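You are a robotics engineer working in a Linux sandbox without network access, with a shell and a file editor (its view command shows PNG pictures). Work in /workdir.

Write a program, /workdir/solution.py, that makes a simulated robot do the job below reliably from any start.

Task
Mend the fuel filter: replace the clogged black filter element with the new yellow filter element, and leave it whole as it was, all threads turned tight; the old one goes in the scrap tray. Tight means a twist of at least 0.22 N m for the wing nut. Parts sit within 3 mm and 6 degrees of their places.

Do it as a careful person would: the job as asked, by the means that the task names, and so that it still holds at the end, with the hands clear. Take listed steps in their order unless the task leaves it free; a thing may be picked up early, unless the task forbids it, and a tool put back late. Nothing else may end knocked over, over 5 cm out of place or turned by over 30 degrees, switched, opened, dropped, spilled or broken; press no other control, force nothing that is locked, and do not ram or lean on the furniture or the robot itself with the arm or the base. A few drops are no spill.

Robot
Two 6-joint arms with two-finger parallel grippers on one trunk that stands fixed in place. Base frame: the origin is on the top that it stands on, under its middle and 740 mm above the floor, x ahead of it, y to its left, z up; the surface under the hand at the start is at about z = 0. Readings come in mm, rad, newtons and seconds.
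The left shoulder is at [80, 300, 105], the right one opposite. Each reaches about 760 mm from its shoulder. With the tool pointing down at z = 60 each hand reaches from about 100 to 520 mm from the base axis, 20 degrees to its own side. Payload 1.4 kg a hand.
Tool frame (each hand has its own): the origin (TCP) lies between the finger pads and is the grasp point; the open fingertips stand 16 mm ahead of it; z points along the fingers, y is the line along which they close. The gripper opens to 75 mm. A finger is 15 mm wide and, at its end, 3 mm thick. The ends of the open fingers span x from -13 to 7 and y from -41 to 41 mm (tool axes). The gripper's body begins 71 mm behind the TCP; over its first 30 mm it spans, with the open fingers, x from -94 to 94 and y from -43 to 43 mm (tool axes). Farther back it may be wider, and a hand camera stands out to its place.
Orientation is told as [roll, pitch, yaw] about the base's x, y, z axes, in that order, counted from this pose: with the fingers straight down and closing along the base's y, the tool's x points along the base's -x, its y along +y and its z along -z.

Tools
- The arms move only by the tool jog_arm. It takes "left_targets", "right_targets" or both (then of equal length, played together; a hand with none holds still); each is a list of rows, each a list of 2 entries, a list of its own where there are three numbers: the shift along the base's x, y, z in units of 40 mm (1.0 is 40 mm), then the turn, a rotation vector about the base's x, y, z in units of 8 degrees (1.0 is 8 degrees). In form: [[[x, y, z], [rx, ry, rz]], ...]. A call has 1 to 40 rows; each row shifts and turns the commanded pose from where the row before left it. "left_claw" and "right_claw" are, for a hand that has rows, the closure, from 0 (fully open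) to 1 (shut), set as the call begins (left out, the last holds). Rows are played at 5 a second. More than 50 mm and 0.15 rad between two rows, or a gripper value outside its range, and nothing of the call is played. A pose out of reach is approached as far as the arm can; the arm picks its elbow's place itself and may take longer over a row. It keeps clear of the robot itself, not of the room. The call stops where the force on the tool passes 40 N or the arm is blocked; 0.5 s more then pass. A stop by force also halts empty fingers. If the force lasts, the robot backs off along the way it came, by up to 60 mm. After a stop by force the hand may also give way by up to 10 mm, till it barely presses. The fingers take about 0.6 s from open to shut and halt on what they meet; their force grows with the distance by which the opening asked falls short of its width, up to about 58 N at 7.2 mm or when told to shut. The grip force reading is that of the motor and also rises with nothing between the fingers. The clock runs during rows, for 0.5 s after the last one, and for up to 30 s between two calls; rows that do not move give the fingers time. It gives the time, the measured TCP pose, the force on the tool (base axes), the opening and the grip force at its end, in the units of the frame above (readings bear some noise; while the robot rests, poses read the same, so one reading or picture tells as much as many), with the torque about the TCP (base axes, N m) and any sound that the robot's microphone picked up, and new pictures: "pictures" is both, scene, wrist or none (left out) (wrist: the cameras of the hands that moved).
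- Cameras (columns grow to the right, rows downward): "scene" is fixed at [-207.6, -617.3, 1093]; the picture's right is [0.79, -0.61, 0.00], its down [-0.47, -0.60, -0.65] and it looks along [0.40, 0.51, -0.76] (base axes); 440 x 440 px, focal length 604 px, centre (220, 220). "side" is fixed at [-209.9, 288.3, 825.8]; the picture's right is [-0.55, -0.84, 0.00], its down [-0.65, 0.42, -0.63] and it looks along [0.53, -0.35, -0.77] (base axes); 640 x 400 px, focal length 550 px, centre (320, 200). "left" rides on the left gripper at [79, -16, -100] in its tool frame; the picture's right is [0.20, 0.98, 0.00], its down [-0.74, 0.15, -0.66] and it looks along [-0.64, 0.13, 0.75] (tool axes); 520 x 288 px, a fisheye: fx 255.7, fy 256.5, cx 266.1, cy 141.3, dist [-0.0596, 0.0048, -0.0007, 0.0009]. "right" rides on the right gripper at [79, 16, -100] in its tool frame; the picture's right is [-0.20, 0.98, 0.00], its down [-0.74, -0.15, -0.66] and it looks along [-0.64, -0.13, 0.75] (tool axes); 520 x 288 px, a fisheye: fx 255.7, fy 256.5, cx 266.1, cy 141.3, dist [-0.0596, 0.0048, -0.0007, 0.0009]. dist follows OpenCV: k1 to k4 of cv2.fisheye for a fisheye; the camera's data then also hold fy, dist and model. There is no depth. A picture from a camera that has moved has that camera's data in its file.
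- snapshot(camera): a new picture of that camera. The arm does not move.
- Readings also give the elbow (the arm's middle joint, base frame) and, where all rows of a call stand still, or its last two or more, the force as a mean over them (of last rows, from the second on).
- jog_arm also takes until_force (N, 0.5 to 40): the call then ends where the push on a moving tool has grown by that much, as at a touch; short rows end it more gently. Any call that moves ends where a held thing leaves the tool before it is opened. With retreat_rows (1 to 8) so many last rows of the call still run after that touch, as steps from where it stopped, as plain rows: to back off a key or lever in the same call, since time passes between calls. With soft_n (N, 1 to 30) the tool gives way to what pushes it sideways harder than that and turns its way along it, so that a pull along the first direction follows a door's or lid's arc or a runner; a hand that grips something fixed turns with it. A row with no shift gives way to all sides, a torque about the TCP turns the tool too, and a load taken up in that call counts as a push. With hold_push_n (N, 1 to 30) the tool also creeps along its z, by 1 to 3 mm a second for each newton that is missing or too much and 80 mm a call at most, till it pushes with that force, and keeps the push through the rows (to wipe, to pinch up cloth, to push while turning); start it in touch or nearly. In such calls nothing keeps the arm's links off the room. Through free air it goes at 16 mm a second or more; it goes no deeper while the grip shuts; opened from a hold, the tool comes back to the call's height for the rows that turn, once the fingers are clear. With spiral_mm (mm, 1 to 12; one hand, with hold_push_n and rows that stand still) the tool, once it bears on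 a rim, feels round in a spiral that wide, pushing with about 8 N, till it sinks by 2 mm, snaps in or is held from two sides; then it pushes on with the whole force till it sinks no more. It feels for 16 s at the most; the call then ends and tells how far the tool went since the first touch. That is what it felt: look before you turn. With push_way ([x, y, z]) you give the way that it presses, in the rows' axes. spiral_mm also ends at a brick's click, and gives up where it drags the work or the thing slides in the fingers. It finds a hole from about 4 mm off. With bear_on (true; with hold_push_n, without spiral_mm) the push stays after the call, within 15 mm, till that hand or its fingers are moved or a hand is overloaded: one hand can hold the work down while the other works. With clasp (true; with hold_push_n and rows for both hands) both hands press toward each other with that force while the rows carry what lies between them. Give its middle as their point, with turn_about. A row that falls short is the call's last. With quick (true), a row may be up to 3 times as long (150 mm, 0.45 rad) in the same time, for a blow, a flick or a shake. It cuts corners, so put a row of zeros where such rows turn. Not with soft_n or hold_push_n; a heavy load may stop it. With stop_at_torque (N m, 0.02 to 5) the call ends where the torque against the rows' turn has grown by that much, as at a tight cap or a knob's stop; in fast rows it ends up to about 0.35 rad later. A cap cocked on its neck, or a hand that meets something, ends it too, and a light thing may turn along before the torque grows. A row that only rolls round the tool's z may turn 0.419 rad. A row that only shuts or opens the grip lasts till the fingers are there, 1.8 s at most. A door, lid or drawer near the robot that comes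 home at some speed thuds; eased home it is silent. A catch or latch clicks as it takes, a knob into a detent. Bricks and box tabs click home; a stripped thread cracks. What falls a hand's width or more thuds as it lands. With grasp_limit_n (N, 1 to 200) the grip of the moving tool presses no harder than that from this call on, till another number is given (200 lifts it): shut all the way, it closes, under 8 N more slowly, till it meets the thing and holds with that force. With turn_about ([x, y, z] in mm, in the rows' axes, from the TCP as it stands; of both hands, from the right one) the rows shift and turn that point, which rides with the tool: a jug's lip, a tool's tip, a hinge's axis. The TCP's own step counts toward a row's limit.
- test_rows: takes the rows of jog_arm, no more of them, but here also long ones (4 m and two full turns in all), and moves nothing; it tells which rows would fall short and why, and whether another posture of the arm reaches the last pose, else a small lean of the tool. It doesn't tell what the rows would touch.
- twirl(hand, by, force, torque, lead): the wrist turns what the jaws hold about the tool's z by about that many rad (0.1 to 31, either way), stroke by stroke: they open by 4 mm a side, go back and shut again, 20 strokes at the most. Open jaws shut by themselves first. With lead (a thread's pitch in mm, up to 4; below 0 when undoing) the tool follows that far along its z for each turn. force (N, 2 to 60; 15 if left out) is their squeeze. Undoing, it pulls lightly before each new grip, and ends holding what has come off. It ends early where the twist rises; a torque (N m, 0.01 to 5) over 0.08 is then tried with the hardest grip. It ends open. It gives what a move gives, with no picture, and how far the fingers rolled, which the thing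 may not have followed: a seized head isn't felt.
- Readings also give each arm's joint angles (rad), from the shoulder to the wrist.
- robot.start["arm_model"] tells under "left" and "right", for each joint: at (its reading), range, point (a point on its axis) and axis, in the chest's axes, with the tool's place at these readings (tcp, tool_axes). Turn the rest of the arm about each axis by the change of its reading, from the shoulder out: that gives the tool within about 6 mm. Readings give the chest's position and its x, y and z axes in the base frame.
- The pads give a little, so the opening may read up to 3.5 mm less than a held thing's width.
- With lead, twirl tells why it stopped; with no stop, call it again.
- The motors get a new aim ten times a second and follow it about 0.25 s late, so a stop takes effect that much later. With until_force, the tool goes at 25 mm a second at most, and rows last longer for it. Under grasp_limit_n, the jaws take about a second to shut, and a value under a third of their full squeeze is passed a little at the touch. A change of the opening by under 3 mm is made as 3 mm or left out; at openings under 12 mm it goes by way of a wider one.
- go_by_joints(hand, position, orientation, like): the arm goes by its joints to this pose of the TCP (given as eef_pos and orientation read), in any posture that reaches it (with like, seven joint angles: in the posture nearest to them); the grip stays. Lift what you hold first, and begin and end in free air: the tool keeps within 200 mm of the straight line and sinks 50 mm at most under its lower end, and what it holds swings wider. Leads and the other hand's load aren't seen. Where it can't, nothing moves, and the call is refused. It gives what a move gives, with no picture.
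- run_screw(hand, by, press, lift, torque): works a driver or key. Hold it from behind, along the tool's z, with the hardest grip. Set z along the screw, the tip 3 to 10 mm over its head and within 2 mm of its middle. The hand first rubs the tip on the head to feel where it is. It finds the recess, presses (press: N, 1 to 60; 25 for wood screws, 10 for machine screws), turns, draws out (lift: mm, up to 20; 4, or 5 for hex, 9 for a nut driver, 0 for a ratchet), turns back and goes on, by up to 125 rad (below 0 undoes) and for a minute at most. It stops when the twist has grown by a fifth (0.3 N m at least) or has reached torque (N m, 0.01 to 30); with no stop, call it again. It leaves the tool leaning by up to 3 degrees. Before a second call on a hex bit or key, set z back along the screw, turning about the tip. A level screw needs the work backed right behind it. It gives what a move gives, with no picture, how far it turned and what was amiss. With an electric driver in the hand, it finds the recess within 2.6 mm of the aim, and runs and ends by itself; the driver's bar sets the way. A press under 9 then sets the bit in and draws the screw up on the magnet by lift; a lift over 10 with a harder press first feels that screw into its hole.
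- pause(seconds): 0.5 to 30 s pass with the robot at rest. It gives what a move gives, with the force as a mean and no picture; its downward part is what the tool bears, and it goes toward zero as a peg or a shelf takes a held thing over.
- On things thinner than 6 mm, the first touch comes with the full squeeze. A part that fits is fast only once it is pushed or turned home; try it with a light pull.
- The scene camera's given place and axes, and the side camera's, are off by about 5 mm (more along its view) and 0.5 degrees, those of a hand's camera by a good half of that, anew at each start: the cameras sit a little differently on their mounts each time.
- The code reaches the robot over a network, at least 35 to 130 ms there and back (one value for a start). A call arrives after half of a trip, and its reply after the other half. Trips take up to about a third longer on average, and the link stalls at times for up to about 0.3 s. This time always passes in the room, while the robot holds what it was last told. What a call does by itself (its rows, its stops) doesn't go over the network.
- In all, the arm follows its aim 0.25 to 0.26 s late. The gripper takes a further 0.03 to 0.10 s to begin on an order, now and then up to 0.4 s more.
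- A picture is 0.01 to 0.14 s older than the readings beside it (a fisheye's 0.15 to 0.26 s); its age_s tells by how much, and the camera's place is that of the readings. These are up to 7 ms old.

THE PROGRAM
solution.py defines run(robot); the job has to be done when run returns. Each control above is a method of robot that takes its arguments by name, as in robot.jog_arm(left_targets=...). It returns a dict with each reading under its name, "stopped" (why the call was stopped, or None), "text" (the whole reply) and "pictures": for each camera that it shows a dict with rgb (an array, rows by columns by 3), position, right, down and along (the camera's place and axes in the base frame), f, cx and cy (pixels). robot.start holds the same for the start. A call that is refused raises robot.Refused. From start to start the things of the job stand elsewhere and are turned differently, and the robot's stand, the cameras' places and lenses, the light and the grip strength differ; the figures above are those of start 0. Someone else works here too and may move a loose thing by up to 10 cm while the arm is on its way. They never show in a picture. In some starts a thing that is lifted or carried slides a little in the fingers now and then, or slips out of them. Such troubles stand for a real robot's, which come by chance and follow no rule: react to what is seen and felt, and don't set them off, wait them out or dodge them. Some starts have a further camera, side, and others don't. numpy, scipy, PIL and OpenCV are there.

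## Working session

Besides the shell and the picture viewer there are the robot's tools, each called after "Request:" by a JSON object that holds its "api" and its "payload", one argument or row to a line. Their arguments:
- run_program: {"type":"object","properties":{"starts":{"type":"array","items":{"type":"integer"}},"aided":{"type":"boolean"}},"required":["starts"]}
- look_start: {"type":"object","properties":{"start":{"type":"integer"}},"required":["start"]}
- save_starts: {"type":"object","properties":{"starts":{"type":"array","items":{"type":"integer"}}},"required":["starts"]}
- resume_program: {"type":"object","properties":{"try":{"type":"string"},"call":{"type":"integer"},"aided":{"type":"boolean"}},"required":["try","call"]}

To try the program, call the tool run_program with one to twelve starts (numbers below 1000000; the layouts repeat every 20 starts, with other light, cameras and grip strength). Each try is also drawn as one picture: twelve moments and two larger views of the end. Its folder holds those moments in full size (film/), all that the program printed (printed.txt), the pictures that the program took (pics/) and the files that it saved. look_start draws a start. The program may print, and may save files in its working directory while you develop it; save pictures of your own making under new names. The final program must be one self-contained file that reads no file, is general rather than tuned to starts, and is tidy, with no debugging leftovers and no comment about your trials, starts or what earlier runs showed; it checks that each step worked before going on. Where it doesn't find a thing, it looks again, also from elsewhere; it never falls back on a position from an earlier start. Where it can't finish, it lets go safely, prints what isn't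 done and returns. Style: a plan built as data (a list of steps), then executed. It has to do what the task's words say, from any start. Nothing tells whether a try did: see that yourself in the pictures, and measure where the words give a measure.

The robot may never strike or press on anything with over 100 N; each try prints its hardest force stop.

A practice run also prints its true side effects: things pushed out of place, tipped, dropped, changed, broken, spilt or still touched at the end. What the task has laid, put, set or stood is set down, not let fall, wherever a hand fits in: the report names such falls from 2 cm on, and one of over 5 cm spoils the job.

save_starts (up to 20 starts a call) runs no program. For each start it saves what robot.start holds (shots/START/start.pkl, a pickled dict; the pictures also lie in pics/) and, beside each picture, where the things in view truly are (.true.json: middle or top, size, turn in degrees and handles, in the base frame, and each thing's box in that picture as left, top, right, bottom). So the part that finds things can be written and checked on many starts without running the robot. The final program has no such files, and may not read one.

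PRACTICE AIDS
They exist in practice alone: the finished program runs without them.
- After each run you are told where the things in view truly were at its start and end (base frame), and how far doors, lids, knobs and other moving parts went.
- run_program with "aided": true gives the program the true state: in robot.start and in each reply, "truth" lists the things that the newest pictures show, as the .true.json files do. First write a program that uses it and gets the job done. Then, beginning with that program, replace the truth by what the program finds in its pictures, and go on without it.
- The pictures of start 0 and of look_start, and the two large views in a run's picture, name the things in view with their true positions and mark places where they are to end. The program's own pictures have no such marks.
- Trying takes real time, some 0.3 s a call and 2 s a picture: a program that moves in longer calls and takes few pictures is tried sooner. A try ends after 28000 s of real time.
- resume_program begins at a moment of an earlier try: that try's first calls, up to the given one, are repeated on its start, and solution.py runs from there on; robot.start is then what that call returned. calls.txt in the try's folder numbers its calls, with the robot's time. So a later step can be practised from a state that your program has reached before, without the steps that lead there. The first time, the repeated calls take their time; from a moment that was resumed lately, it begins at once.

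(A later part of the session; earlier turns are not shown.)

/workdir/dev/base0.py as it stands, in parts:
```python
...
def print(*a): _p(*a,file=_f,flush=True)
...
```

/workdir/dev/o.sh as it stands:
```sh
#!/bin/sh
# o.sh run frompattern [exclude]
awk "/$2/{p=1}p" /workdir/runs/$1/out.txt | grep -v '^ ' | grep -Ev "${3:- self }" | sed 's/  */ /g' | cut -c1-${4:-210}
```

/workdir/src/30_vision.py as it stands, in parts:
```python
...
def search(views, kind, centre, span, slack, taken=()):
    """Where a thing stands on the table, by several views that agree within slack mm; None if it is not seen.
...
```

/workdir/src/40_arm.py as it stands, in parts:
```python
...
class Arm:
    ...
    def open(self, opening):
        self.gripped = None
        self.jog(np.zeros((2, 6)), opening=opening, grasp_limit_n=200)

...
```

Request:
{"api": "run_program", "payload": {
  "starts": [42,43,44,45,46,47,48,49,50,51,52,53],
  "aided": true
}}

```text
start 42: the program ran to its end; ended at 1168 s after 530 calls; force stops 0; side effects: none; picture: runs/022_start42/film.png
truly, at the start (base frame, mm): yellow filter element middle [165.0, 116.0, 25.0], turned 23.0 degrees; filter lid middle [248.0, -26.0, 73.0], turned -86.0 degrees; nylon sealing washer middle [248.0, -26.0, 105.0], turned -86.0 degrees; wing nut middle [248.0, -26.0, 120.0], turned -86.0 degrees; scrap top [231.0, -180.0, 4.0], turned -74.0 degrees; pump barrel middle [345.0, -286.0, 36.0], turned -86.0 degrees; delivery valve middle [349.0, -342.0, 23.0], turned -86.0 degrees; pump barrel middle [300.0, -290.0, 36.0], turned -86.0 degrees; delivery valve middle [304.0, -345.0, 23.0], turned -86.0 degrees; copper washer middle [352.0, -394.0, 21.0], turned -86.0 degrees; pump barrel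 middle [255.0, -293.0, 36.0], turned -86.0 degrees; parts board middle [283.0, -369.0, 22.0], turned -86.0 degrees; copper washer middle [307.0, -397.0, 21.0], turned -86.0 degrees; delivery valve middle [259.0, -349.0, 23.0], turned -86.0 degrees; valve spring middle [356.0, -444.0, 22.0], turned -86.0 degrees; copper washer middle [263.0, -401.0, 21.0], turned -86.0 degrees
truly, at the end (base frame, mm): filter lid middle [248.0, -25.0, 73.0], turned -86.0 degrees; nylon sealing washer middle [248.0, -25.0, 105.0], turned -91.0 degrees; wing nut middle [248.0, -26.0, 120.0], turned -124.0 degrees; clogged black filter element middle [236.0, -177.0, 29.0], turned -105.0 degrees; scrap top [231.0, -180.0, 4.0], turned -74.0 degrees; pump barrel middle [300.0, -290.0, 36.0], turned -86.0 degrees; pump barrel middle [255.0, -293.0, 36.0], turned -86.0 degrees; delivery valve middle [304.0, -345.0, 23.0], turned -86.0 degrees; pump barrel middle [345.0, -286.0, 36.0], turned -86.0 degrees; delivery valve middle [259.0, -349.0, 23.0], turned -86.0 degrees; copper washer middle [307.0, -397.0, 21.0], turned -86.0 degrees; parts board middle [283.0, -369.0, 22.0], turned -86.0 degrees; delivery valve middle [349.0, -342.0, 23.0], turned -86.0 degrees; copper washer middle [263.0, -401.0, 21.0], turned -86.0 degrees; copper washer middle [352.0, -394.0, 21.0], turned -86.0 degrees; pump barrel middle [210.0, -296.0, 36.0], turned -86.0 degrees
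Done: the filter has its new element, the wing nut is tight, the old element is in the scrap tray.

start 43: the program ran to its end; ended at 1295 s after 657 calls; force stops 0; side effects: none; picture: runs/022_start43/film.png
truly, at the start (base frame, mm): yellow filter element middle [389.0, 5.0, 25.0], turned -119.0 degrees; filter lid middle [258.0, 49.0, 73.0], turned -92.0 degrees; nylon sealing washer middle [258.0, 49.0, 105.0], turned -92.0 degrees; wing nut middle [258.0, 49.0, 120.0], turned -92.0 degrees; scrap top [242.0, -98.0, 4.0], turned -89.0 degrees; delivery valve middle [323.0, -277.0, 23.0], turned -92.0 degrees; copper washer middle [320.0, -329.0, 21.0], turned -92.0 degrees; pump barrel middle [325.0, -221.0, 36.0], turned -92.0 degrees; valve spring middle [318.0, -379.0, 22.0], turned -92.0 degrees; delivery valve middle [278.0, -275.0, 23.0], turned -92.0 degrees; copper washer middle [276.0, -327.0, 21.0], turned -92.0 degrees; pump barrel middle [280.0, -219.0, 36.0], turned -92.0 degrees; valve spring middle [273.0, -377.0, 22.0], turned -92.0 degrees; parts board middle [254.0, -296.0, 22.0], turned -92.0 degrees; delivery valve middle [233.0, -273.0, 23.0], turned -92.0 degrees; copper washer middle [231.0, -325.0, 21.0], turned -92.0 degrees
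truly, at the end (base frame, mm): filter lid middle [258.0, 50.0, 73.0], turned -89.0 degrees; nylon sealing washer middle [258.0, 50.0, 105.0], turned -114.0 degrees; wing nut middle [258.0, 49.0, 120.0], turned -52.0 degrees; clogged black filter element middle [244.0, -98.0, 29.0], turned -109.0 degrees; scrap top [242.0, -98.0, 4.0], turned -89.0 degrees; copper washer middle [276.0, -327.0, 21.0], turned -92.0 degrees; valve spring middle [273.0, -377.0, 22.0], turned -92.0 degrees; copper washer middle [320.0, -329.0, 21.0], turned -92.0 degrees; valve spring middle [318.0, -379.0, 22.0], turned -92.0 degrees; copper washer middle [231.0, -325.0, 21.0], turned -92.0 degrees; valve spring middle [229.0, -375.0, 22.0], turned -92.0 degrees; delivery valve middle [278.0, -275.0, 23.0], turned -92.0 degrees; delivery valve middle [323.0, -277.0, 23.0], turned -92.0 degrees; delivery valve middle [233.0, -273.0, 23.0], turned -92.0 degrees; parts board middle [254.0, -296.0, 22.0], turned -92.0 degrees; copper washer middle [186.0, -323.0, 21.0], turned -92.0 degrees
Trouble in 'put the old element in the scrap tray': no hand can take the old element to its place
Trouble in 'put the old element in the scrap tray': no hand can take the old element to its place
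Done: the filter has its new element, the wing nut is tight, the old element is in the scrap tray.

start 44: the program ran to its end; ended at 1112 s after 497 calls; force stops 0; side effects: none; picture: runs/022_start44/film.png
truly, at the start (base frame, mm): yellow filter element middle [110.0, 72.0, 25.0], turned 169.0 degrees; filter lid middle [245.0, -82.0, 73.0], turned -83.0 degrees; nylon sealing washer middle [245.0, -82.0, 105.0], turned -83.0 degrees; wing nut middle [245.0, -82.0, 120.0], turned -83.0 degrees; scrap top [244.0, -248.0, 4.0], turned -81.0 degrees; pump barrel middle [353.0, -339.0, 36.0], turned -83.0 degrees; pump barrel middle [308.0, -344.0, 36.0], turned -83.0 degrees; delivery valve middle [359.0, -394.0, 23.0], turned -83.0 degrees; pump barrel middle [263.0, -349.0, 36.0], turned -83.0 degrees; delivery valve middle [314.0, -399.0, 23.0], turned -83.0 degrees; copper washer middle [365.0, -446.0, 21.0], turned -83.0 degrees; parts board middle [295.0, -424.0, 22.0], turned -83.0 degrees; scrap tray middle [244.0, -248.0, 15.0], turned -81.0 degrees; delivery valve middle [270.0, -405.0, 23.0], turned -83.0 degrees; copper washer middle [320.0, -451.0, 21.0], turned -83.0 degrees; pump barrel middle [219.0, -354.0, 36.0], turned -83.0 degrees
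truly, at the end (base frame, mm): yellow filter element middle [245.0, -81.0, 43.0], turned 137.0 degrees; filter lid middle [245.0, -82.0, 73.0], turned -85.0 degrees; nylon sealing washer middle [245.0, -82.0, 105.0], turned -85.0 degrees; wing nut middle [245.0, -82.0, 120.0], turned -130.0 degrees; clogged black filter element middle [244.0, -244.0, 29.0], turned -116.0 degrees; scrap top [244.0, -248.0, 4.0], turned -81.0 degrees; pump barrel middle [263.0, -349.0, 36.0], turned -83.0 degrees; pump barrel middle [308.0, -344.0, 36.0], turned -83.0 degrees; pump barrel middle [219.0, -354.0, 36.0], turned -83.0 degrees; pump barrel middle [353.0, -339.0, 36.0], turned -83.0 degrees; delivery valve middle [270.0, -405.0, 23.0], turned -83.0 degrees; delivery valve middle [314.0, -399.0, 23.0], turned -83.0 degrees; delivery valve middle [225.0, -410.0, 23.0], turned -83.0 degrees; parts board middle [295.0, -424.0, 22.0], turned -83.0 degrees; delivery valve middle [359.0, -394.0, 23.0], turned -83.0 degrees; copper washer middle [276.0, -456.0, 21.0], turned -83.0 degrees
Done: the filter has its new element, the wing nut is tight, the old element is in the scrap tray.

start 45: the program ran to its end; ended at 1202 s after 533 calls; force stops 0; side effects: none; picture: runs/022_start45/film.png
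truly, at the start (base frame, mm): yellow filter element middle [145.0, 44.0, 25.0], turned -151.0 degrees; filter lid middle [290.0, 14.0, 73.0], turned -89.0 degrees; nylon sealing washer middle [290.0, 14.0, 105.0], turned -89.0 degrees; wing nut middle [290.0, 14.0, 120.0], turned -89.0 degrees; scrap top [229.0, -117.0, 4.0], turned -98.0 degrees; pump barrel middle [371.0, -252.0, 36.0], turned -89.0 degrees; delivery valve middle [372.0, -308.0, 23.0], turned -89.0 degrees; pump barrel middle [326.0, -253.0, 36.0], turned -89.0 degrees; copper washer middle [373.0, -360.0, 21.0], turned -89.0 degrees; delivery valve middle [327.0, -309.0, 23.0], turned -89.0 degrees; copper washer middle [328.0, -361.0, 21.0], turned -89.0 degrees; parts board middle [305.0, -331.0, 22.0], turned -89.0 degrees; pump barrel middle [281.0, -253.0, 36.0], turned -89.0 degrees; delivery valve middle [282.0, -309.0, 23.0], turned -89.0 degrees; valve spring middle [373.0, -410.0, 22.0], turned -89.0 degrees; copper washer middle [283.0, -361.0, 21.0], turned -89.0 degrees
truly, at the end (base frame, mm): yellow filter element middle [290.0, 13.0, 43.0], turned -127.0 degrees; element spring middle [289.0, 14.0, 76.0], turned -83.0 degrees; filter lid middle [290.0, 14.0, 73.0], turned -89.0 degrees; nylon sealing washer middle [289.0, 14.0, 105.0], turned -88.0 degrees; wing nut middle [290.0, 14.0, 120.0], turned -54.0 degrees; clogged black filter element middle [227.0, -113.0, 29.0], turned -84.0 degrees; scrap top [229.0, -117.0, 4.0], turned -98.0 degrees; copper washer middle [283.0, -361.0, 21.0], turned -89.0 degrees; delivery valve middle [282.0, -309.0, 23.0], turned -89.0 degrees; copper washer middle [238.0, -362.0, 21.0], turned -89.0 degrees; delivery valve middle [237.0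, -310.0, 23.0], turned -89.0 degrees; pump barrel middle [281.0, -253.0, 36.0], turned -89.0 degrees; pump barrel middle [236.0, -254.0, 36.0], turned -89.0 degrees; copper washer middle [328.0, -361.0, 21.0], turned -89.0 degrees; parts board middle [305.0, -331.0, 22.0], turned -89.0 degrees; delivery valve middle [327.0, -309.0, 23.0], turned -89.0 degrees
Trouble in 'put the new element on the stud': a part slipped out of the fingers
Done: the filter has its new element, the wing nut is tight, the old element is in the scrap tray.

start 46: the program ran to its end; ended at 1195 s after 523 calls; force stops 0; side effects: none; picture: runs/022_start46/film.png
truly, at the start (base frame, mm): yellow filter element middle [124.0, 116.0, 25.0], turned -52.0 degrees; filter lid middle [244.0, 32.0, 73.0], turned -84.0 degrees; nylon sealing washer middle [244.0, 32.0, 105.0], turned -84.0 degrees; wing nut middle [244.0, 32.0, 120.0], turned -84.0 degrees; scrap top [268.0, -111.0, 4.0], turned -90.0 degrees; delivery valve middle [357.0, -281.0, 23.0], turned -84.0 degrees; copper washer middle [363.0, -332.0, 21.0], turned -84.0 degrees; pump barrel middle [351.0, -225.0, 36.0], turned -84.0 degrees; delivery valve middle [312.0, -286.0, 23.0], turned -84.0 degrees; copper washer middle [318.0, -337.0, 21.0], turned -84.0 degrees; valve spring middle [369.0, -382.0, 22.0], turned -84.0 degrees; pump barrel middle [306.0, -230.0, 36.0], turned -84.0 degrees; parts board middle [293.0, -310.0, 22.0], turned -84.0 degrees; valve spring middle [324.0, -387.0, 22.0], turned -84.0 degrees; delivery valve middle [268.0, -291.0, 23.0], turned -84.0 degrees; copper washer middle [274.0, -342.0, 21.0], turned -84.0 degrees
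truly, at the end (base frame, mm): filter lid middle [244.0, 32.0, 73.0], turned -88.0 degrees; nylon sealing washer middle [244.0, 32.0, 105.0], turned -84.0 degrees; wing nut middle [244.0, 32.0, 120.0], turned -53.0 degrees; clogged black filter element middle [265.0, -112.0, 29.0], turned -103.0 degrees; scrap top [268.0, -111.0, 4.0], turned -90.0 degrees; copper washer middle [274.0, -342.0, 21.0], turned -84.0 degrees; copper washer middle [229.0, -347.0, 21.0], turned -84.0 degrees; delivery valve middle [268.0, -291.0, 23.0], turned -84.0 degrees; valve spring middle [279.0, -392.0, 22.0], turned -84.0 degrees; delivery valve middle [223.0, -296.0, 23.0], turned -84.0 degrees; valve spring middle [234.0, -397.0, 22.0], turned -84.0 degrees; copper washer middle [318.0, -337.0, 21.0], turned -84.0 degrees; pump barrel middle [261.0, -235.0, 36.0], turned -84.0 degrees; pump barrel middle [217.0, -240.0, 36.0], turned -84.0 degrees; parts board middle [293.0, -310.0, 22.0], turned -84.0 degrees; delivery valve middle [312.0, -286.0, 23.0], turned -84.0 degrees
Trouble in 'put the old element in the scrap tray': a part slipped out of the fingers
Done: the filter has its new element, the wing nut is tight, the old element is in the scrap tray.

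start 47: the program ran to its end; ended at 1111 s after 533 calls; force stops 0; side effects: none; picture: runs/022_start47/film.png
truly, at the start (base frame, mm): yellow filter element middle [223.0, 350.0, 25.0], turned 173.0 degrees; filter lid middle [292.0, 132.0, 73.0], turned -95.0 degrees; nylon sealing washer middle [292.0, 132.0, 105.0], turned -95.0 degrees; wing nut middle [292.0, 132.0, 120.0], turned -95.0 degrees; scrap top [193.0, 5.0, 4.0], turned -125.0 degrees; valve spring middle [329.0, -298.0, 22.0], turned -95.0 degrees; copper washer middle [333.0, -248.0, 21.0], turned -95.0 degrees; valve spring middle [284.0, -294.0, 22.0], turned -95.0 degrees; delivery valve middle [338.0, -197.0, 23.0], turned -95.0 degrees; copper washer middle [289.0, -244.0, 21.0], turned -95.0 degrees; delivery valve middle [294.0, -192.0, 23.0], turned -95.0 degrees; pump barrel middle [344.0, -141.0, 36.0], turned -95.0 degrees; fuel filter leaflet middle [575.0, 220.0, 133.0], turned -105.0 degrees; valve spring middle [239.0, -290.0, 22.0], turned -95.0 degrees; copper washer middle [244.0, -240.0, 21.0], turned -95.0 degrees; parts board middle [269.0, -212.0, 22.0], turned -95.0 degrees
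truly, at the end (base frame, mm): yellow filter element middle [291.0, 132.0, 43.0], turned 70.0 degrees; filter lid middle [291.0, 133.0, 73.0], turned -95.0 degrees; nylon sealing washer middle [291.0, 133.0, 105.0], turned -103.0 degrees; wing nut middle [292.0, 132.0, 120.0], turned -38.0 degrees; clogged black filter element middle [195.0, 7.0, 29.0], turned -124.0 degrees; scrap top [193.0, 5.0, 4.0], turned -125.0 degrees; valve spring middle [284.0, -294.0, 22.0], turned -95.0 degrees; valve spring middle [239.0, -290.0, 22.0], turned -95.0 degrees; valve spring middle [329.0, -298.0, 22.0], turned -95.0 degrees; valve spring middle [194.0, -285.0, 22.0], turned -95.0 degrees; copper washer middle [289.0, -244.0, 21.0], turned -95.0 degrees; copper washer middle [244.0, -240.0, 21.0], turned -95.0 degrees; copper washer middle [333.0, -248.0, 21.0], turned -95.0 degrees; valve holder middle [162.0, -393.0, 24.0], turned -95.0 degrees; copper washer middle [199.0, -236.0, 21.0], turned -95.0 degrees; delivery valve middle [294.0, -192.0, 23.0], turned -95.0 degrees
Done: the filter has its new element, the wing nut is tight, the old element is in the scrap tray.

start 48: the program ran to its end; ended at 1204 s after 536 calls; force stops 0; side effects: none; picture: runs/022_start48/film.png
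truly, at the start (base frame, mm): yellow filter element middle [235.0, 188.0, 25.0], turned 96.0 degrees; filter lid middle [281.0, 28.0, 73.0], turned -97.0 degrees; nylon sealing washer middle [281.0, 28.0, 105.0], turned -97.0 degrees; wing nut middle [281.0, 28.0, 120.0], turned -97.0 degrees; scrap top [301.0, -118.0, 4.0], turned -73.0 degrees; pump barrel middle [326.0, -246.0, 36.0], turned -97.0 degrees; delivery valve middle [319.0, -302.0, 23.0], turned -97.0 degrees; copper washer middle [313.0, -353.0, 21.0], turned -97.0 degrees; pump barrel middle [281.0, -241.0, 36.0], turned -97.0 degrees; delivery valve middle [274.0, -296.0, 23.0], turned -97.0 degrees; valve spring middle [307.0, -403.0, 22.0], turned -97.0 degrees; copper washer middle [268.0, -348.0, 21.0], turned -97.0 degrees; parts board middle [249.0, -315.0, 22.0], turned -97.0 degrees; pump barrel middle [236.0, -235.0, 36.0], turned -97.0 degrees; valve spring middle [262.0, -398.0, 22.0], turned -97.0 degrees; delivery valve middle [230.0, -291.0, 23.0], turned -97.0 degrees
truly, at the end (base frame, mm): yellow filter element middle [281.0, 28.0, 43.0], turned 76.0 degrees; filter lid middle [280.0, 29.0, 73.0], turned -97.0 degrees; nylon sealing washer middle [280.0, 28.0, 105.0], turned -95.0 degrees; wing nut middle [281.0, 28.0, 120.0], turned -55.0 degrees; clogged black filter element middle [300.0, -117.0, 29.0], turned -115.0 degrees; scrap top [301.0, -118.0, 4.0], turned -73.0 degrees; copper washer middle [268.0, -348.0, 21.0], turned -97.0 degrees; copper washer middle [313.0, -353.0, 21.0], turned -97.0 degrees; delivery valve middle [274.0, -296.0, 23.0], turned -97.0 degrees; valve spring middle [262.0, -398.0, 22.0], turned -97.0 degrees; copper washer middle [223.0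, -343.0, 21.0], turned -97.0 degrees; delivery valve middle [319.0, -302.0, 23.0], turned -97.0 degrees; valve spring middle [307.0, -403.0, 22.0], turned -97.0 degrees; parts board middle [249.0, -315.0, 22.0], turned -97.0 degrees; pump barrel middle [281.0, -241.0, 36.0], turned -97.0 degrees; delivery valve middle [230.0, -291.0, 23.0], turned -97.0 degrees
Done: the filter has its new element, the wing nut is tight, the old element is in the scrap tray.

start 49: the program ran to its end; ended at 1100 s after 497 calls; force stops 0; side effects: none; picture: runs/022_start49/film.png
truly, at the start (base frame, mm): yellow filter element middle [125.0, 80.0, 25.0], turned -7.0 degrees; filter lid middle [263.0, 34.0, 73.0], turned -95.0 degrees; nylon sealing washer middle [263.0, 34.0, 105.0], turned -95.0 degrees; wing nut middle [263.0, 34.0, 120.0], turned -95.0 degrees; scrap top [153.0, -99.0, 4.0], turned -104.0 degrees; pump barrel middle [316.0, -239.0, 36.0], turned -95.0 degrees; delivery valve middle [311.0, -295.0, 23.0], turned -95.0 degrees; copper washer middle [306.0, -346.0, 21.0], turned -95.0 degrees; pump barrel middle [271.0, -235.0, 36.0], turned -95.0 degrees; delivery valve middle [266.0, -291.0, 23.0], turned -95.0 degrees; valve spring middle [301.0, -396.0, 22.0], turned -95.0 degrees; copper washer middle [261.0, -342.0, 21.0], turned -95.0 degrees; parts board middle [241.0, -310.0, 22.0], turned -95.0 degrees; valve spring middle [257.0, -392.0, 22.0], turned -95.0 degrees; pump barrel middle [226.0, -231.0, 36.0], turned -95.0 degrees; delivery valve middle [221.0, -287.0, 23.0], turned -95.0 degrees
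truly, at the end (base frame, mm): yellow filter element middle [263.0, 33.0, 43.0], turned 14.0 degrees; filter lid middle [262.0, 34.0, 73.0], turned -94.0 degrees; nylon sealing washer middle [262.0, 34.0, 105.0], turned -90.0 degrees; wing nut middle [263.0, 34.0, 120.0], turned -56.0 degrees; clogged black filter element middle [151.0, -100.0, 29.0], turned -119.0 degrees; scrap top [153.0, -99.0, 4.0], turned -104.0 degrees; copper washer middle [261.0, -342.0, 21.0], turned -95.0 degrees; copper washer middle [306.0, -346.0, 21.0], turned -95.0 degrees; copper washer middle [216.0, -338.0, 21.0], turned -95.0 degrees; delivery valve middle [266.0, -291.0, 23.0], turned -95.0 degrees; valve spring middle [257.0, -392.0, 22.0], turned -95.0 degrees; delivery valve middle [311.0, -295.0, 23.0], turned -95.0 degrees; delivery valve middle [221.0, -287.0, 23.0], turned -95.0 degrees; parts board middle [241.0, -310.0, 22.0], turned -95.0 degrees; valve spring middle [301.0, -396.0, 22.0], turned -95.0 degrees; valve spring middle [212.0, -388.0, 22.0], turned -95.0 degrees
Done: the filter has its new element, the wing nut is tight, the old element is in the scrap tray.

start 50: the program ran to its end; ended at 1137 s after 523 calls; force stops 0; side effects: none; picture: runs/022_start50/film.png
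truly, at the start (base frame, mm): yellow filter element middle [272.0, 119.0, 25.0], turned 54.0 degrees; filter lid middle [217.0, 25.0, 73.0], turned -90.0 degrees; nylon sealing washer middle [217.0, 26.0, 105.0], turned -90.0 degrees; wing nut middle [217.0, 25.0, 120.0], turned -90.0 degrees; scrap top [240.0, -116.0, 4.0], turned -86.0 degrees; pump barrel middle [292.0, -242.0, 36.0], turned -90.0 degrees; delivery valve middle [292.0, -298.0, 23.0], turned -90.0 degrees; copper washer middle [292.0, -350.0, 21.0], turned -90.0 degrees; valve spring middle [291.0, -400.0, 22.0], turned -90.0 degrees; pump barrel middle [247.0, -242.0, 36.0], turned -90.0 degrees; delivery valve middle [247.0, -298.0, 23.0], turned -90.0 degrees; copper washer middle [247.0, -350.0, 21.0], turned -90.0 degrees; parts board middle [224.0, -320.0, 22.0], turned -90.0 degrees; valve spring middle [246.0, -400.0, 22.0], turned -90.0 degrees; pump barrel middle [202.0, -241.0, 36.0], turned -90.0 degrees; valve spring middle [201.0, -399.0, 22.0], turned -90.0 degrees
truly, at the end (base frame, mm): yellow filter element middle [217.0, 25.0, 43.0], turned 34.0 degrees; filter lid middle [216.0, 26.0, 73.0], turned -91.0 degrees; nylon sealing washer middle [217.0, 25.0, 105.0], turned -90.0 degrees; wing nut middle [217.0, 26.0, 120.0], turned -61.0 degrees; clogged black filter element middle [238.0, -117.0, 29.0], turned -109.0 degrees; scrap top [240.0, -116.0, 4.0], turned -86.0 degrees; copper washer middle [247.0, -350.0, 21.0], turned -90.0 degrees; copper washer middle [292.0, -350.0, 21.0], turned -90.0 degrees; delivery valve middle [247.0, -298.0, 23.0], turned -90.0 degrees; valve spring middle [246.0, -400.0, 22.0], turned -90.0 degrees; delivery valve middle [292.0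, -298.0, 23.0], turned -90.0 degrees; valve spring middle [291.0, -400.0, 22.0], turned -90.0 degrees; copper washer middle [202.0, -349.0, 21.0], turned -90.0 degrees; parts board middle [224.0, -320.0, 22.0], turned -90.0 degrees; pump barrel middle [247.0, -242.0, 36.0], turned -90.0 degrees; pump barrel middle [292.0, -242.0, 36.0], turned -90.0 degrees
Done: the filter has its new element, the wing nut is tight, the old element is in the scrap tray.

start 51: the program ran to its end; ended at 1156 s after 497 calls; force stops 0; side effects: none; picture: runs/022_start51/film.png
truly, at the start (base frame, mm): yellow filter element middle [284.0, 160.0, 25.0], turned -119.0 degrees; filter lid middle [290.0, -50.0, 73.0], turned -88.0 degrees; nylon sealing washer middle [290.0, -50.0, 105.0], turned -88.0 degrees; wing nut middle [290.0, -50.0, 120.0], turned -88.0 degrees; scrap top [382.0, -183.0, 4.0], turned -76.0 degrees; pump barrel middle [376.0, -315.0, 36.0], turned -88.0 degrees; pump barrel middle [331.0, -316.0, 36.0], turned -88.0 degrees; delivery valve middle [377.0, -371.0, 23.0], turned -88.0 degrees; pump barrel middle [286.0, -317.0, 36.0], turned -88.0 degrees; delivery valve middle [332.0, -372.0, 23.0], turned -88.0 degrees; parts board middle [310.0, -395.0, 22.0], turned -88.0 degrees; copper washer middle [379.0, -423.0, 21.0], turned -88.0 degrees; scrap tray middle [382.0, -183.0, 15.0], turned -76.0 degrees; delivery valve middle [287.0, -373.0, 23.0], turned -88.0 degrees; copper washer middle [334.0, -424.0, 21.0], turned -88.0 degrees; pump barrel middle [241.0, -319.0, 36.0], turned -88.0 degrees
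truly, at the end (base frame, mm): yellow filter element middle [290.0, -49.0, 43.0], turned -143.0 degrees; element spring middle [289.0, -51.0, 76.0], turned -88.0 degrees; filter lid middle [290.0, -50.0, 73.0], turned -89.0 degrees; nylon sealing washer middle [290.0, -51.0, 105.0], turned -90.0 degrees; wing nut middle [290.0, -50.0, 120.0], turned -160.0 degrees; clogged black filter element middle [380.0, -183.0, 29.0], turned -116.0 degrees; scrap top [382.0, -183.0, 4.0], turned -76.0 degrees; pump barrel middle [241.0, -319.0, 36.0], turned -88.0 degrees; pump barrel middle [286.0, -317.0, 36.0], turned -88.0 degrees; pump barrel middle [331.0, -316.0, 36.0], turned -88.0 degrees; delivery valve middle [242.0, -375.0, 23.0], turned -88.0 degrees; delivery valve middle [287.0, -373.0, 23.0], turned -88.0 degrees; parts board middle [310.0, -395.0, 22.0], turned -88.0 degrees; delivery valve middle [332.0, -372.0, 23.0], turned -88.0 degrees; pump barrel middle [376.0, -315.0, 36.0], turned -88.0 degrees; copper washer middle [244.0, -426.0, 21.0], turned -88.0 degrees
Done: the filter has its new element, the wing nut is tight, the old element is in the scrap tray.

start 52: the program ran to its end; ended at 1159 s after 510 calls; force stops 0; side effects: none; picture: runs/022_start52/film.png
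truly, at the start (base frame, mm): yellow filter element middle [326.0, 47.0, 25.0], turned 29.0 degrees; filter lid middle [276.0, -72.0, 73.0], turned -85.0 degrees; nylon sealing washer middle [276.0, -72.0, 105.0], turned -85.0 degrees; wing nut middle [276.0, -72.0, 120.0], turned -85.0 degrees; scrap top [323.0, -223.0, 4.0], turned -98.0 degrees; pump barrel middle [375.0, -332.0, 36.0], turned -85.0 degrees; pump barrel middle [330.0, -335.0, 36.0], turned -85.0 degrees; delivery valve middle [380.0, -388.0, 23.0], turned -85.0 degrees; pump barrel middle [286.0, -339.0, 36.0], turned -85.0 degrees; delivery valve middle [335.0, -391.0, 23.0], turned -85.0 degrees; scrap tray middle [323.0, -223.0, 15.0], turned -98.0 degrees; parts board middle [314.0, -415.0, 22.0], turned -85.0 degrees; copper washer middle [384.0, -439.0, 21.0], turned -85.0 degrees; delivery valve middle [290.0, -395.0, 23.0], turned -85.0 degrees; pump barrel middle [241.0, -343.0, 36.0], turned -85.0 degrees; copper washer middle [339.0, -443.0, 21.0], turned -85.0 degrees
truly, at the end (base frame, mm): yellow filter element middle [276.0, -73.0, 43.0], turned 46.0 degrees; filter lid middle [275.0, -72.0, 73.0], turned -76.0 degrees; nylon sealing washer middle [275.0, -72.0, 105.0], turned -104.0 degrees; wing nut middle [276.0, -72.0, 120.0], turned -135.0 degrees; clogged black filter element middle [303.0, -218.0, 29.0], turned -117.0 degrees; scrap top [323.0, -223.0, 4.0], turned -98.0 degrees; pump barrel middle [241.0, -343.0, 36.0], turned -85.0 degrees; pump barrel middle [286.0, -339.0, 36.0], turned -85.0 degrees; pump barrel middle [330.0, -335.0, 36.0], turned -85.0 degrees; delivery valve middle [245.0, -399.0, 23.0], turned -85.0 degrees; delivery valve middle [290.0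, -395.0, 23.0], turned -85.0 degrees; pump barrel middle [375.0, -332.0, 36.0], turned -85.0 degrees; parts board middle [314.0, -415.0, 22.0], turned -85.0 degrees; delivery valve middle [335.0, -391.0, 23.0], turned -85.0 degrees; copper washer middle [250.0, -450.0, 21.0], turned -85.0 degrees; copper washer middle [294.0, -447.0, 21.0], turned -85.0 degrees
Trouble in 'put the old element in the scrap tray': a part slipped out of the fingers
Done: the filter has its new element, the wing nut is tight, the old element is in the scrap tray.

start 53: the program ran to its end; ended at 1180 s after 561 calls; force stops 0; side effects: none; picture: runs/022_start53/film.png
truly, at the start (base frame, mm): yellow filter element middle [129.0, 107.0, 25.0], turned 172.0 degrees; filter lid middle [253.0, -38.0, 73.0], turned -94.0 degrees; nylon sealing washer middle [253.0, -38.0, 105.0], turned -94.0 degrees; wing nut middle [253.0, -38.0, 120.0], turned -94.0 degrees; scrap top [227.0, -181.0, 4.0], turned -88.0 degrees; pump barrel middle [312.0, -309.0, 36.0], turned -94.0 degrees; pump barrel middle [267.0, -306.0, 36.0], turned -94.0 degrees; pump barrel middle [222.0, -303.0, 36.0], turned -94.0 degrees; delivery valve middle [308.0, -365.0, 23.0], turned -94.0 degrees; delivery valve middle [263.0, -362.0, 23.0], turned -94.0 degrees; parts board middle [239.0, -382.0, 22.0], turned -94.0 degrees; delivery valve middle [218.0, -359.0, 23.0], turned -94.0 degrees; pump barrel middle [177.0, -300.0, 36.0], turned -94.0 degrees; copper washer middle [305.0, -417.0, 21.0], turned -94.0 degrees; copper washer middle [260.0, -414.0, 21.0], turned -94.0 degrees; delivery valve middle [174.0, -356.0, 23.0], turned -94.0 degrees
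truly, at the end (base frame, mm): yellow filter element middle [252.0, -39.0, 43.0], turned 145.0 degrees; filter lid middle [253.0, -37.0, 73.0], turned -95.0 degrees; nylon sealing washer middle [253.0, -38.0, 105.0], turned -146.0 degrees; wing nut middle [253.0, -38.0, 120.0], turned -125.0 degrees; clogged black filter element middle [228.0, -180.0, 29.0], turned -112.0 degrees; scrap top [227.0, -181.0, 4.0], turned -88.0 degrees; pump barrel middle [267.0, -306.0, 36.0], turned -94.0 degrees; pump barrel middle [312.0, -309.0, 36.0], turned -94.0 degrees; pump barrel middle [222.0, -303.0, 36.0], turned -94.0 degrees; delivery valve middle [263.0, -362.0, 23.0], turned -94.0 degrees; delivery valve middle [308.0, -365.0, 23.0], turned -94.0 degrees; delivery valve middle [218.0, -359.0, 23.0], turned -94.0 degrees; parts board middle [239.0, -382.0, 22.0], turned -94.0 degrees; copper washer middle [260.0, -414.0, 21.0], turned -94.0 degrees; copper washer middle [305.0, -417.0, 21.0], turned -94.0 degrees; pump barrel middle [177.0, -300.0, 36.0], turned -94.0 degrees
Done: the filter has its new element, the wing nut is tight, the old element is in the scrap tray.
```

```bash
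cd /workdir && for s in 45 46 52; do echo == $s; grep -B7 -A12 -E "TROUBLE" runs/022_start$s/out.txt | grep -v '^ ' | sed 's/  */ /g' | cut -c1-260; done
```

```text
== 45
[251] sight new element [ 1.9 -4.2 0.47 -0.58 -0.1 0. ] 0.60 218 z 0.47 yaw 0 err [-0.2 -2.1 0.5] tilt 1/0
[253] settled [-0.36 0.41 -0.22]
[254] sight new element [ 0.17 0.87 0.45 -0.5 -0.15 0.01] 0.63 218 z 0.92 yaw 0 err [-0.1 -1.2 0.9] tilt 1/0
[255] grip new element 52.2 27.4
[257] grasp [-0.51 -0.07 -0.24 0.06 -0.45 0.36] 0.18 [ -0.11 -0.2 -12.92 -0.22 -2.05 -2.31] 0.58 13.2 err [ 0.2 -2.2 0.1] tilt 2/0
[259] grasp [-0.16 0.05 0.16 -0.06 0.18 -0.96] 0.60 [-0.2 0.04 0.21 -0.06 0.21 -0.88] 0.60 0.1 err [ 0.2 -1.8 0.6] tilt 2/0
[260] >> ['stopped in row 5 (left hand): the held thing left the tool; the commanded pose is now the measured one']
[260] TROUBLE a part slipped out of the fingers
[273] cand [144.87 34.91] 1.29 [0.93 0.67 0.55 0.56 0.62 0.67 0.74]
[273] locate new element err [ 0.5 -1.5 -0. ] tilt 0/0
[275] >> ['right hand would fall short: row 1, 2 (row 1: the arm would meet the other arm; short by 128.0 mm and 0.506 rad; no clear posture reaches the last pose from here)']
[276] hold left 0.1 [0 0]
[278] sight new element [-1.13 -0.57 0.6 -0.38 -0.11 0.02] 0.62 213 z 0.60 yaw 0 err [-0.7 -1.9 0.6] tilt 0/0
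[281] settled [ 0.29 0.73 -0.74]
[282] sight new element [ 0. 0.14 0.46 -0.5 -0.15 -0.01] 0.61 215 z 1.06 yaw 0 err [-0.7 -1.7 1.1] tilt 1/0
[283] grip new element 51.8 28.4
[285] grasp [-0.08 0.03 0.09 0.07 -0.96 0.34] 0.57 [-0.06 0.02 0.08 0.05 -1.03 0.38] 0.57 0.1 err [-0.5 -0.9 0.6] tilt 1/0
[287] grasp [-0.12 -0.05 0.06 -0.09 -0.97 -1.47] 0.63 [-0.12 -0.04 0.07 -0.08 -1.01 -1.53] 0.63 0.1 err [ 0.3 1.7 -0.3] tilt 3/2
[287] self [ 0.01 1.15 -0.18 0.21 0.09 0.05] 0.43 215
[290] grasp [-0.12 -0.03 0.08 -0.1 -1. -0.41] 0.61 [-0.12 -0.03 0.09 -0.11 -1.03 -0.56] 0.61 0.1 err [0.8 1.3 0.1] tilt 1/0
== 46
[241] sight spring [ 0.77 -0.98 -0.2 -0.02 -0.01 -0. ] 0.43 87 z -0.20 yaw -100 err [-0.8 0.4 -0.2] tilt 0/0
[241] STEP put the old element in the scrap tray
[241] hold right 0.25 [0 0]
[244] self [-1.54 -0.19 0.39 0.03 0.12 0.14] 0.46 326
[247] settled [-0.23 0.04 -0.28]
[248] grip old element 52.7 27.3
[249] >> ['heard: thud', 'stopped in row 26 (right hand): the held thing left the tool; the commanded pose is now the measured one']
[249] TROUBLE a part slipped out of the fingers
[252] self [-0.43 -0.58 0.26 -0.03 0.05 -0.01] 0.46 259
[252] sight old element [ 1.13 0.4 0.22 -0.01 0.16 -0.01] 0.48 121 z 18.22 yaw -83 err [0.2 0.4 0.2] tilt 0/0
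[252] hold right 0.25 [0 0]
[254] self [-0.36 -0.09 0.42 0.06 0.01 0.13] 0.47 232
[256] settled [0.23 0.04 0.27]
[257] grip old element 52.9 26.6
[259] grasp [ 0.66 -0.13 -0.18 -0.25 -0.98 -2.16] 0.58 [ 0.71 -0.14 -0.21 -0.25 -1.02 -2.1 ] 0.59 0.0 err [0.5 0.4 0.1] tilt 1/0
[259] self [ 0.36 0.34 0.51 0.1 -0.1 -0.01] 0.43 186
[261] grasp [ 0.65 -0.21 -0.07 -0.02 -0.97 0.08] 0.56 [ 0.68 -0.22 -0.09 -0.02 -0.99 -0.05] 0.56 0.1 err [-1.3 -0.1 -0.1] tilt 0/1
[261] sight scrap tray [ 2.62 0.91 -2.6 -0.14 0.02 -0.36] 0.56 81 z -2.60 yaw 1 err [-2.2 0.6 -2.6] tilt 0/None
[264] down 5.16 3.98 [-0.21, 0.08, 1.07] [-0.03 0.57 2.98]
[265] down 3.98 3.88 [1.4, 1.16, 4.19] [-0.01 0.58 4.89]
== 52
[227] sight spring [ 0.57 0.68 -0.13 -0.06 0.02 0. ] 0.41 87 z -0.13 yaw -70 err [-1.7 0.8 -0.1] tilt 0/0
[227] STEP put the old element in the scrap tray
[227] hold right 0.1 [0 0]
[229] self [ 0.17 -0.6 0.37 0.03 -0. -0.06] 0.45 376
[232] settled [-0.03 -0.21 0.15]
[233] grip old element 52.7 30.0
[234] >> ['stopped in row 16 (right hand): the held thing left the tool; the commanded pose is now the measured one']
[234] TROUBLE a part slipped out of the fingers
[237] self [-0.56 0.12 0.16 0.04 0.04 0.05] 0.44 255
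[237] sight old element [ 1.44 0.01 0.16 0.07 0.17 -0.01] 0.55 119 z 18.16 yaw -85 err [ 0.5 -0. 0.2] tilt 0/0
[237] hold right 0.1 [0 0]
[239] self [-0.6 0.04 0.13 -0.01 0.03 0.08] 0.47 273
[242] settled [-0.21 0.06 -0.07]
[243] grip old element 52.1 28.5
[245] grasp [-1.54 -0.18 0.04 0.08 -0.48 -0.14] 0.60 [-1.57 -0.18 0.08 0.08 -0.48 -0.11] 0.61 0.0 err [ 0.1 0.9 -0.4] tilt 1/0
[245] self [-0.08 -0.04 0.24 0.07 0.03 -0. ] 0.44 219
[247] grasp [-1.55 -0.18 0.07 0.14 -0.27 -0.95] 0.64 [-1.59 -0.17 0.12 0.14 -0.28 -0.9 ] 0.63 0.0 err [ 0.9 -1.3 0. ] tilt 0/1
[247] sight scrap tray [-3.15 -1.36 0.21 -0.03 0.01 -0.97] 0.53 86 z 0.21 yaw 82 err [-22.4 2.9 0.2] tilt 0/None
[250] down 6.28 4.58 [-0.23, 0.86, 1.12] [0.3 0.09 3.59]
[251] down 4.58 4.38 [0.89, 0.58, 4.07] [0.31 0.07 5.4 ]
```

```bash
cd /workdir && dev/o.sh 022_start43 "STEP put the old" " self | down |cand" 170 | awk '/STEP put the new/{exit}1'
```

```text
[226] STEP put the old element in the scrap tray
[226] hold left 0.15 [0 0]
[232] settled [ 1.1 -0.37 1.21]
[233] grip old element 52.3 26.0
[235] grasp [-0.54 0.08 -0.31 0.12 -0.86 1.09] 0.46 [-0.4 0.11 -0.42 0.15 -0.97 1.42] 0.45 0.2 err [ 0. -1.1 0.1] tilt 1/0
[236] spot [240.98 306.29 0. ]
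[239] grasp [-0.85 0.05 0.09 0.28 -0.94 1.17] 0.56 [-0.88 0.05 0.12 0.27 -0.96 1.17] 0.56 0.0 err [-1.4 2.2 1.1] tilt 1/1
[239] clutter 0.000
[243] grasp [-0.84 0.09 0.13 0.14 -1.16 0.91] 0.57 [-0.88 0.08 0.18 0.14 -1.19 0.88] 0.57 0.0 err [-2.1 2. 1.1] tilt 1/1
[243] height -1.1
[247] sight old element [-0.06 0.82 0.14 0.11 0.06 0. ] 0.61 219 z 0.14 yaw -173 err [-2.2 1.7 0.1] tilt 0/0
[254] hold left 0.15 [0.8 0. ]
[256] sight old element [ 0.24 -0.73 -0.09 0.27 -0.06 -0.01] 0.62 218 z 0.06 yaw -173 err [-2. 0.9 0.1] tilt 0/0
[259] settled [-0.02 -0.38 -0.24]
[260] sight old element [-0.14 0.8 0.41 0.55 -0.2 0.03] 0.60 220 z 0.47 yaw -173 err [-2.3 1.6 0.5] tilt 1/0
[261] grip old element 52.5 26.4
[263] grasp [-0.32 0.17 0.02 0.35 -0.7 1.1 ] 0.56 [-0.33 0.17 0.03 0.35 -0.72 1.23] 0.55 0.1 err [-2.4 0.9 0.1] tilt 1/1
[264] spot [240.98 306.29 0. ]
[267] grasp [-0.2 0.21 -0.06 0.35 -0.86 0.62] 0.54 [-0.15 0.22 -0.09 0.35 -0.9 0.9 ] 0.55 0.2 err [-1.8 1.8 0.7] tilt 1/1
[267] clutter 0.000
[271] grasp [-0.21 0.2 -0.03 0.3 -0.89 0.46] 0.57 [-0.21 0.19 -0.03 0.3 -0.91 0.72] 0.57 0.2 err [-2.3 0.9 0.6] tilt 1/1
[271] height -0.6
[275] sight old element [ 0.19 0.26 -0.04 0.17 -0.04 0. ] 0.61 219 z -0.04 yaw -172 err [-2.3 1.2 -0. ] tilt 0/0
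[275] TROUBLE no hand can take the old element to its place
[284] hold left 0.15 [0.8 0. ]
[286] sight old element [-0.08 0.28 -0.3 0.17 -0.04 0. ] 0.60 219 z -0.34 yaw -172 err [-2.4 1.5 -0.3] tilt 0/0
[288] settled [-0.2 -0.11 0.06]
[289] sight old element [-0.02 -0.11 0.5 0.51 -0.14 -0. ] 0.60 220 z 0.16 yaw -172 err [-2.4 1.2 0.2] tilt 1/0
[290] grip old element 52.1 30.8
[292] grasp [-0.12 0.1 0.02 0.21 -0.8 0.35] 0.55 [-0.12 0.1 0.03 0.21 -0.82 0.51] 0.55 0.1 err [-2.6 0.6 0.6] tilt 1/0
[293] spot [240.98 306.29 0. ]
[296] grasp [ 0.05 0.14 -0.12 0.24 -0.95 -0.11] 0.55 [ 0.1 0.16 -0.15 0.26 -0.98 0.03] 0.54 0.1 err [-1.4 1.1 0.3] tilt 0/1
[296] clutter 0.000
[300] grasp [-0.08 0.09 -0. 0.17 -0.89 0.12] 0.58 [-0.09 0.09 0.01 0.17 -0.91 0.19] 0.58 0.0 err [-3. 1. 0.4] tilt 0/0
[300] height -0.4
[304] sight old element [ 0.21 -0.45 -0.32 0.26 -0.05 -0. ] 0.62 218 z -0.32 yaw -172 err [-2.8 0.4 -0.3] tilt 0/0
[311] hold left 0.15 [0.8 0. ]
[313] sight old element [ 0.23 -0.02 0.11 0.2 -0.07 0. ] 0.63 219 z -0.21 yaw -172 err [-2.6 0.4 -0.2] tilt 0/0
[317] settled [-0.28 0.17 -0.1 ]
[318] sight old element [-0.37 0.55 0.11 0.5 -0.09 0. ] 0.61 222 z -0.10 yaw -172 err [-3. 0.9 -0.1] tilt 1/0
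[319] grip old element 52.1 25.7
[321] grasp [ 0.32 0.13 0.34 0.19 -0.87 0.37] 0.56 [ 0.28 0.12 0.39 0.19 -0.89 0.58] 0.56 0.1 err [-2.1 1. -0.2] tilt 1/1
[322] spot [240.98 306.29 0. ]
[325] grasp [ 0.4 0.15 0.26 0.22 -0.87 0.4 ] 0.53 [ 0.36 0.14 0.3 0.22 -0.89 0.56] 0.54 0.1 err [-2.1 1.4 0.2] tilt 1/1
[325] clutter 0.001
[329] grasp [ 0.29 0.08 0.37 0.25 -0.86 0.65] 0.58 [ 0.25 0.08 0.42 0.24 -0.9 0.76] 0.58 0.1 err [-2.6 0.5 0.1] tilt 1/0
[329] height -0.1
[333] sight old element [ 0.25 -0.68 -0.05 0.16 -0.09 -0. ] 0.60 218 z -0.05 yaw -171 err [-2.4 -0.1 -0.1] tilt 0/0
[333] TROUBLE no hand can take the old element to its place
[342] hold left 0.15 [0.8 0. ]
[344] sight old element [ 0.15 0.43 -0.27 0.17 0.04 0.01] 0.62 218 z -0.32 yaw -171 err [-2.2 0.4 -0.3] tilt 0/0
[347] settled [-0.59 -0.13 -0.12]
[348] sight old element [-0.35 0.34 0.3 0.47 -0.11 0. ] 0.61 222 z -0.02 yaw -171 err [-2.6 0.6 -0. ] tilt 0/0
[349] grip old element 52.1 25.8
[351] grasp [-0.31 0.16 0.07 0.28 -0.74 0.39] 0.57 [-0.32 0.17 0.09 0.28 -0.75 0.58] 0.57 0.1 err [-3.3 0.8 -0.4] tilt 1/0
[352] spot [240.98 306.29 0. ]
[355] grasp [-0.33 0.1 0.03 0.36 -0.66 -0.31] 0.56 [-0.32 0.11 0.02 0.35 -0.67 -0.13] 0.56 0.1 err [-2. 0.9 -0.4] tilt 0/1
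[355] clutter 0.001
[359] grasp [-0.32 0.15 0.1 0.25 -0.84 0.08] 0.57 [-0.34 0.15 0.13 0.24 -0.87 0.22] 0.57 0.1 err [-2.2 1.1 0.1] tilt 0/1
[359] height -0.1
[363] sight old element [ 0.04 -0.55 -0.14 0.12 0.03 -0. ] 0.63 219 z -0.14 yaw -172 err [-2.3 0.6 -0.1] tilt 0/0
[370] hold left 0.15 [0.8 0. ]
[372] sight old element [ 0.39 0.16 -0.03 0.25 -0.11 -0. ] 0.64 218 z -0.18 yaw -172 err [-1.9 0.7 -0.2] tilt 0/0
[375] settled [-0.39 0.28 -0.73]
[376] sight old element [-0.47 0.29 0.29 0.51 -0.1 0.03] 0.61 222 z 0.11 yaw -172 err [-2.4 0.9 0.1] tilt 1/0
[377] grip old element 51.9 25.9
[379] grasp [-0.26 0.24 0.07 0.13 0.14 -0.39] 0.47 [-0.62 0.11 0.15 0.33 -0.77 1.03] 0.54 1.2 err [-2.2 0.6 0.1] tilt 0/0
[381] grasp [-0.13 0.03 -0.16 0.35 -0.95 2.92] 0.47 [-0.05 0.11 -0.28 0.37 -1.06 3.57] 0.47 0.4 err [-0.6 -1.4 -0.5] tilt 1/1
[381] sight scrap tray [ 0.13 -0.41 -2.68 0.05 0.19 -0.69] 0.54 92 z -2.68 yaw 0 err [ 0.3 -1.6 -2.7] tilt 0/None
[386] grasp [-0.52 0.26 0.26 0.1 -1.3 0.04] 0.45 [-0.67 0.24 0.5 0.11 -1.43 0.27] 0.45 0.2 err [-0.4 -0.5 0.4] tilt 0/1
[386] height -0.4
[390] sight old element [ 0.09 -0.27 -0.24 -0.05 -0.32 0.02] 0.51 218 z 3.76 yaw 75 err [-0.1 -0.7 -0.2] tilt 0/0
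```

```bash
cd /workdir && cat > /tmp/sl.py <<'E'
import glob,re
for f in sorted(glob.glob('runs/0[12]*/out.txt')):
    step=''
    for l in open(f):
        if 'STEP' in l: step=l.strip()
        m=re.search(r'grasp \[(.*?)\] ([\d.]+) \[(.*?)\] ([\d.]+) ([\d.]+)',l)
        if m and float(m[4])>float(m[2])+.08 and float(m[5])>2.2: print(f[5:-8],step[:45],'|',re.sub(' +',' ',l.strip())[:160])
E
python3 /tmp/sl.py; grep -E "scrap tray|cand" runs/022_start52/out.txt | sed 's/  */ /g' | cut -c1-200; grep -h "locate scrap" runs/022*/out.txt runs/018*/out.txt runs/016*/out.txt | cut -c1-70 | sed 's/.*err//' | tr '\n' ' '
```

```text
012_start11 [245] STEP put the new element on the stud | [256] grasp [-0.58 0.03 -0.39 0.14 -0.27 0.6 ] 0.22 [-0.34 0.1 -8.05 0.27 -0.98 1.15] 0.66 9.8 err [-1.1 -1. 0.8] tilt 1/1
022_start45 [246] STEP put the new element on the stud | [257] grasp [-0.51 -0.07 -0.24 0.06 -0.45 0.36] 0.18 [ -0.11 -0.2 -12.92 -0.22 -2.05 -2.31] 0.58 13.2 err [ 0.2 -2.2 0.1] tilt 2/0
022_start46 [324] STEP put the lid on the stud | [340] grasp [ 0.04 0.14 0. -0.03 0.75 0.24] 0.26 [ -0.85 0.08 -10.2 -0.04 -0.45 -0.1 ] 0.65 11.1 err [1.4 2.1 0.7] tilt 0/0
022_start47 [267] STEP put the new element on the stud | [281] grasp [-1.54 -0.47 -0.64 0.03 -0.53 2.14] 0.23 [ 1.37 -0.02 -14.88 -0.44 -0.53 -1.77] 0.50 10.6 err [-2.2 0.4 -1.2] tilt 1/0
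[0] cand [284. -78.] 0.29 [0.64]
[37] STEP find the scrap tray
[39] cand [ 328.84 -229.06] 1.61 [0. 0.44 0.42 0.46 0.53 0.53 0.75 0.62 0.73 0.6 0.63 0.62]
[39] cand [ 446.84 -251.06] 0.03 [0. 0.15 0.19 0.22 0.23 0.23 0.25 0.25 0.33 0.35 0.35 0.38]
[39] cand [ 486.84 -145.06] 0.28 [0. 0.29 0.29 0.36 0.26 0.32 0.32 0.5 0.55 0.5 0.44 0.44]
[39] cand [468.84 66.94] 0.09 [0. 0.12 0.14 0.19 0.2 0.21 0.2 0.24 0.29 0.31 0.4 0.4 ]
[39] locate scrap tray err [-19.2 4.3 0. ] tilt 0/None
[41] cand [334.84 40.94] 1.09 [0. 0. 0.48 0.9 0.52 0.64 0.69 0.67 0.63 0.58 0.65 0.63]
[227] STEP put the old element in the scrap tray
[247] sight scrap tray [-3.15 -1.36 0.21 -0.03 0.01 -0.97] 0.53 86 z 0.21 yaw 82 err [-22.4 2.9 0.2] tilt 0/None
 [4.9 1.  0. ] tilt 0/None  [ 0.2 -1.2  0. ] tilt 0/None  [1.3 2.7 0. ] tilt 0/None  [-2.9  2.8 -0. ] tilt 0/None  [-4.9 -0.2  0. ] tilt 0/None  [-0.   0.7  0. ] tilt 0/None  [-0.2 -1.2  0. ] tilt 0/None  [-1.7 -2.9  0. ] tilt 0/None  [-0. -1.  0.] tilt 0/None  [0.  0.4 0. ] tilt 0/None  [-19.2   4.3   0. ] tilt 0/None  [ 0.2 -0.6 -0. ] tilt 0/None  [-0.6  0.3  0. ] tilt 0/None  [-1.  -2.2  0. ] tilt 0/None  [-2.1  1.  -0. ] tilt 0/None  [-0.5 -1.   0. ] tilt 0/None  [-1.  -1.9 -0. ] tilt 0/None  [-4.4  1.6  0. ] tilt 0/None  [-6.7 -7.5  0. ] tilt 0/None  [-1.  -2.2  0. ] tilt 0/None  [-4.   1.1  0. ] tilt 0/None  [-2.1  1.  -0. ] tilt 0/None  [-8.   1.7  0. ] tilt 0/None  [-0.5 -1.2  0. ] tilt 0/None  [-2.  -2.1  0. ] tilt 0/None  [ 0.3 -1.1  0. ] tilt 0/None  [-1.2 -2.1  0. ] tilt 0/None  [-1. -2. -0.] tilt 0/None  [-0.1  2.2  0. ] tilt 0/None 
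```

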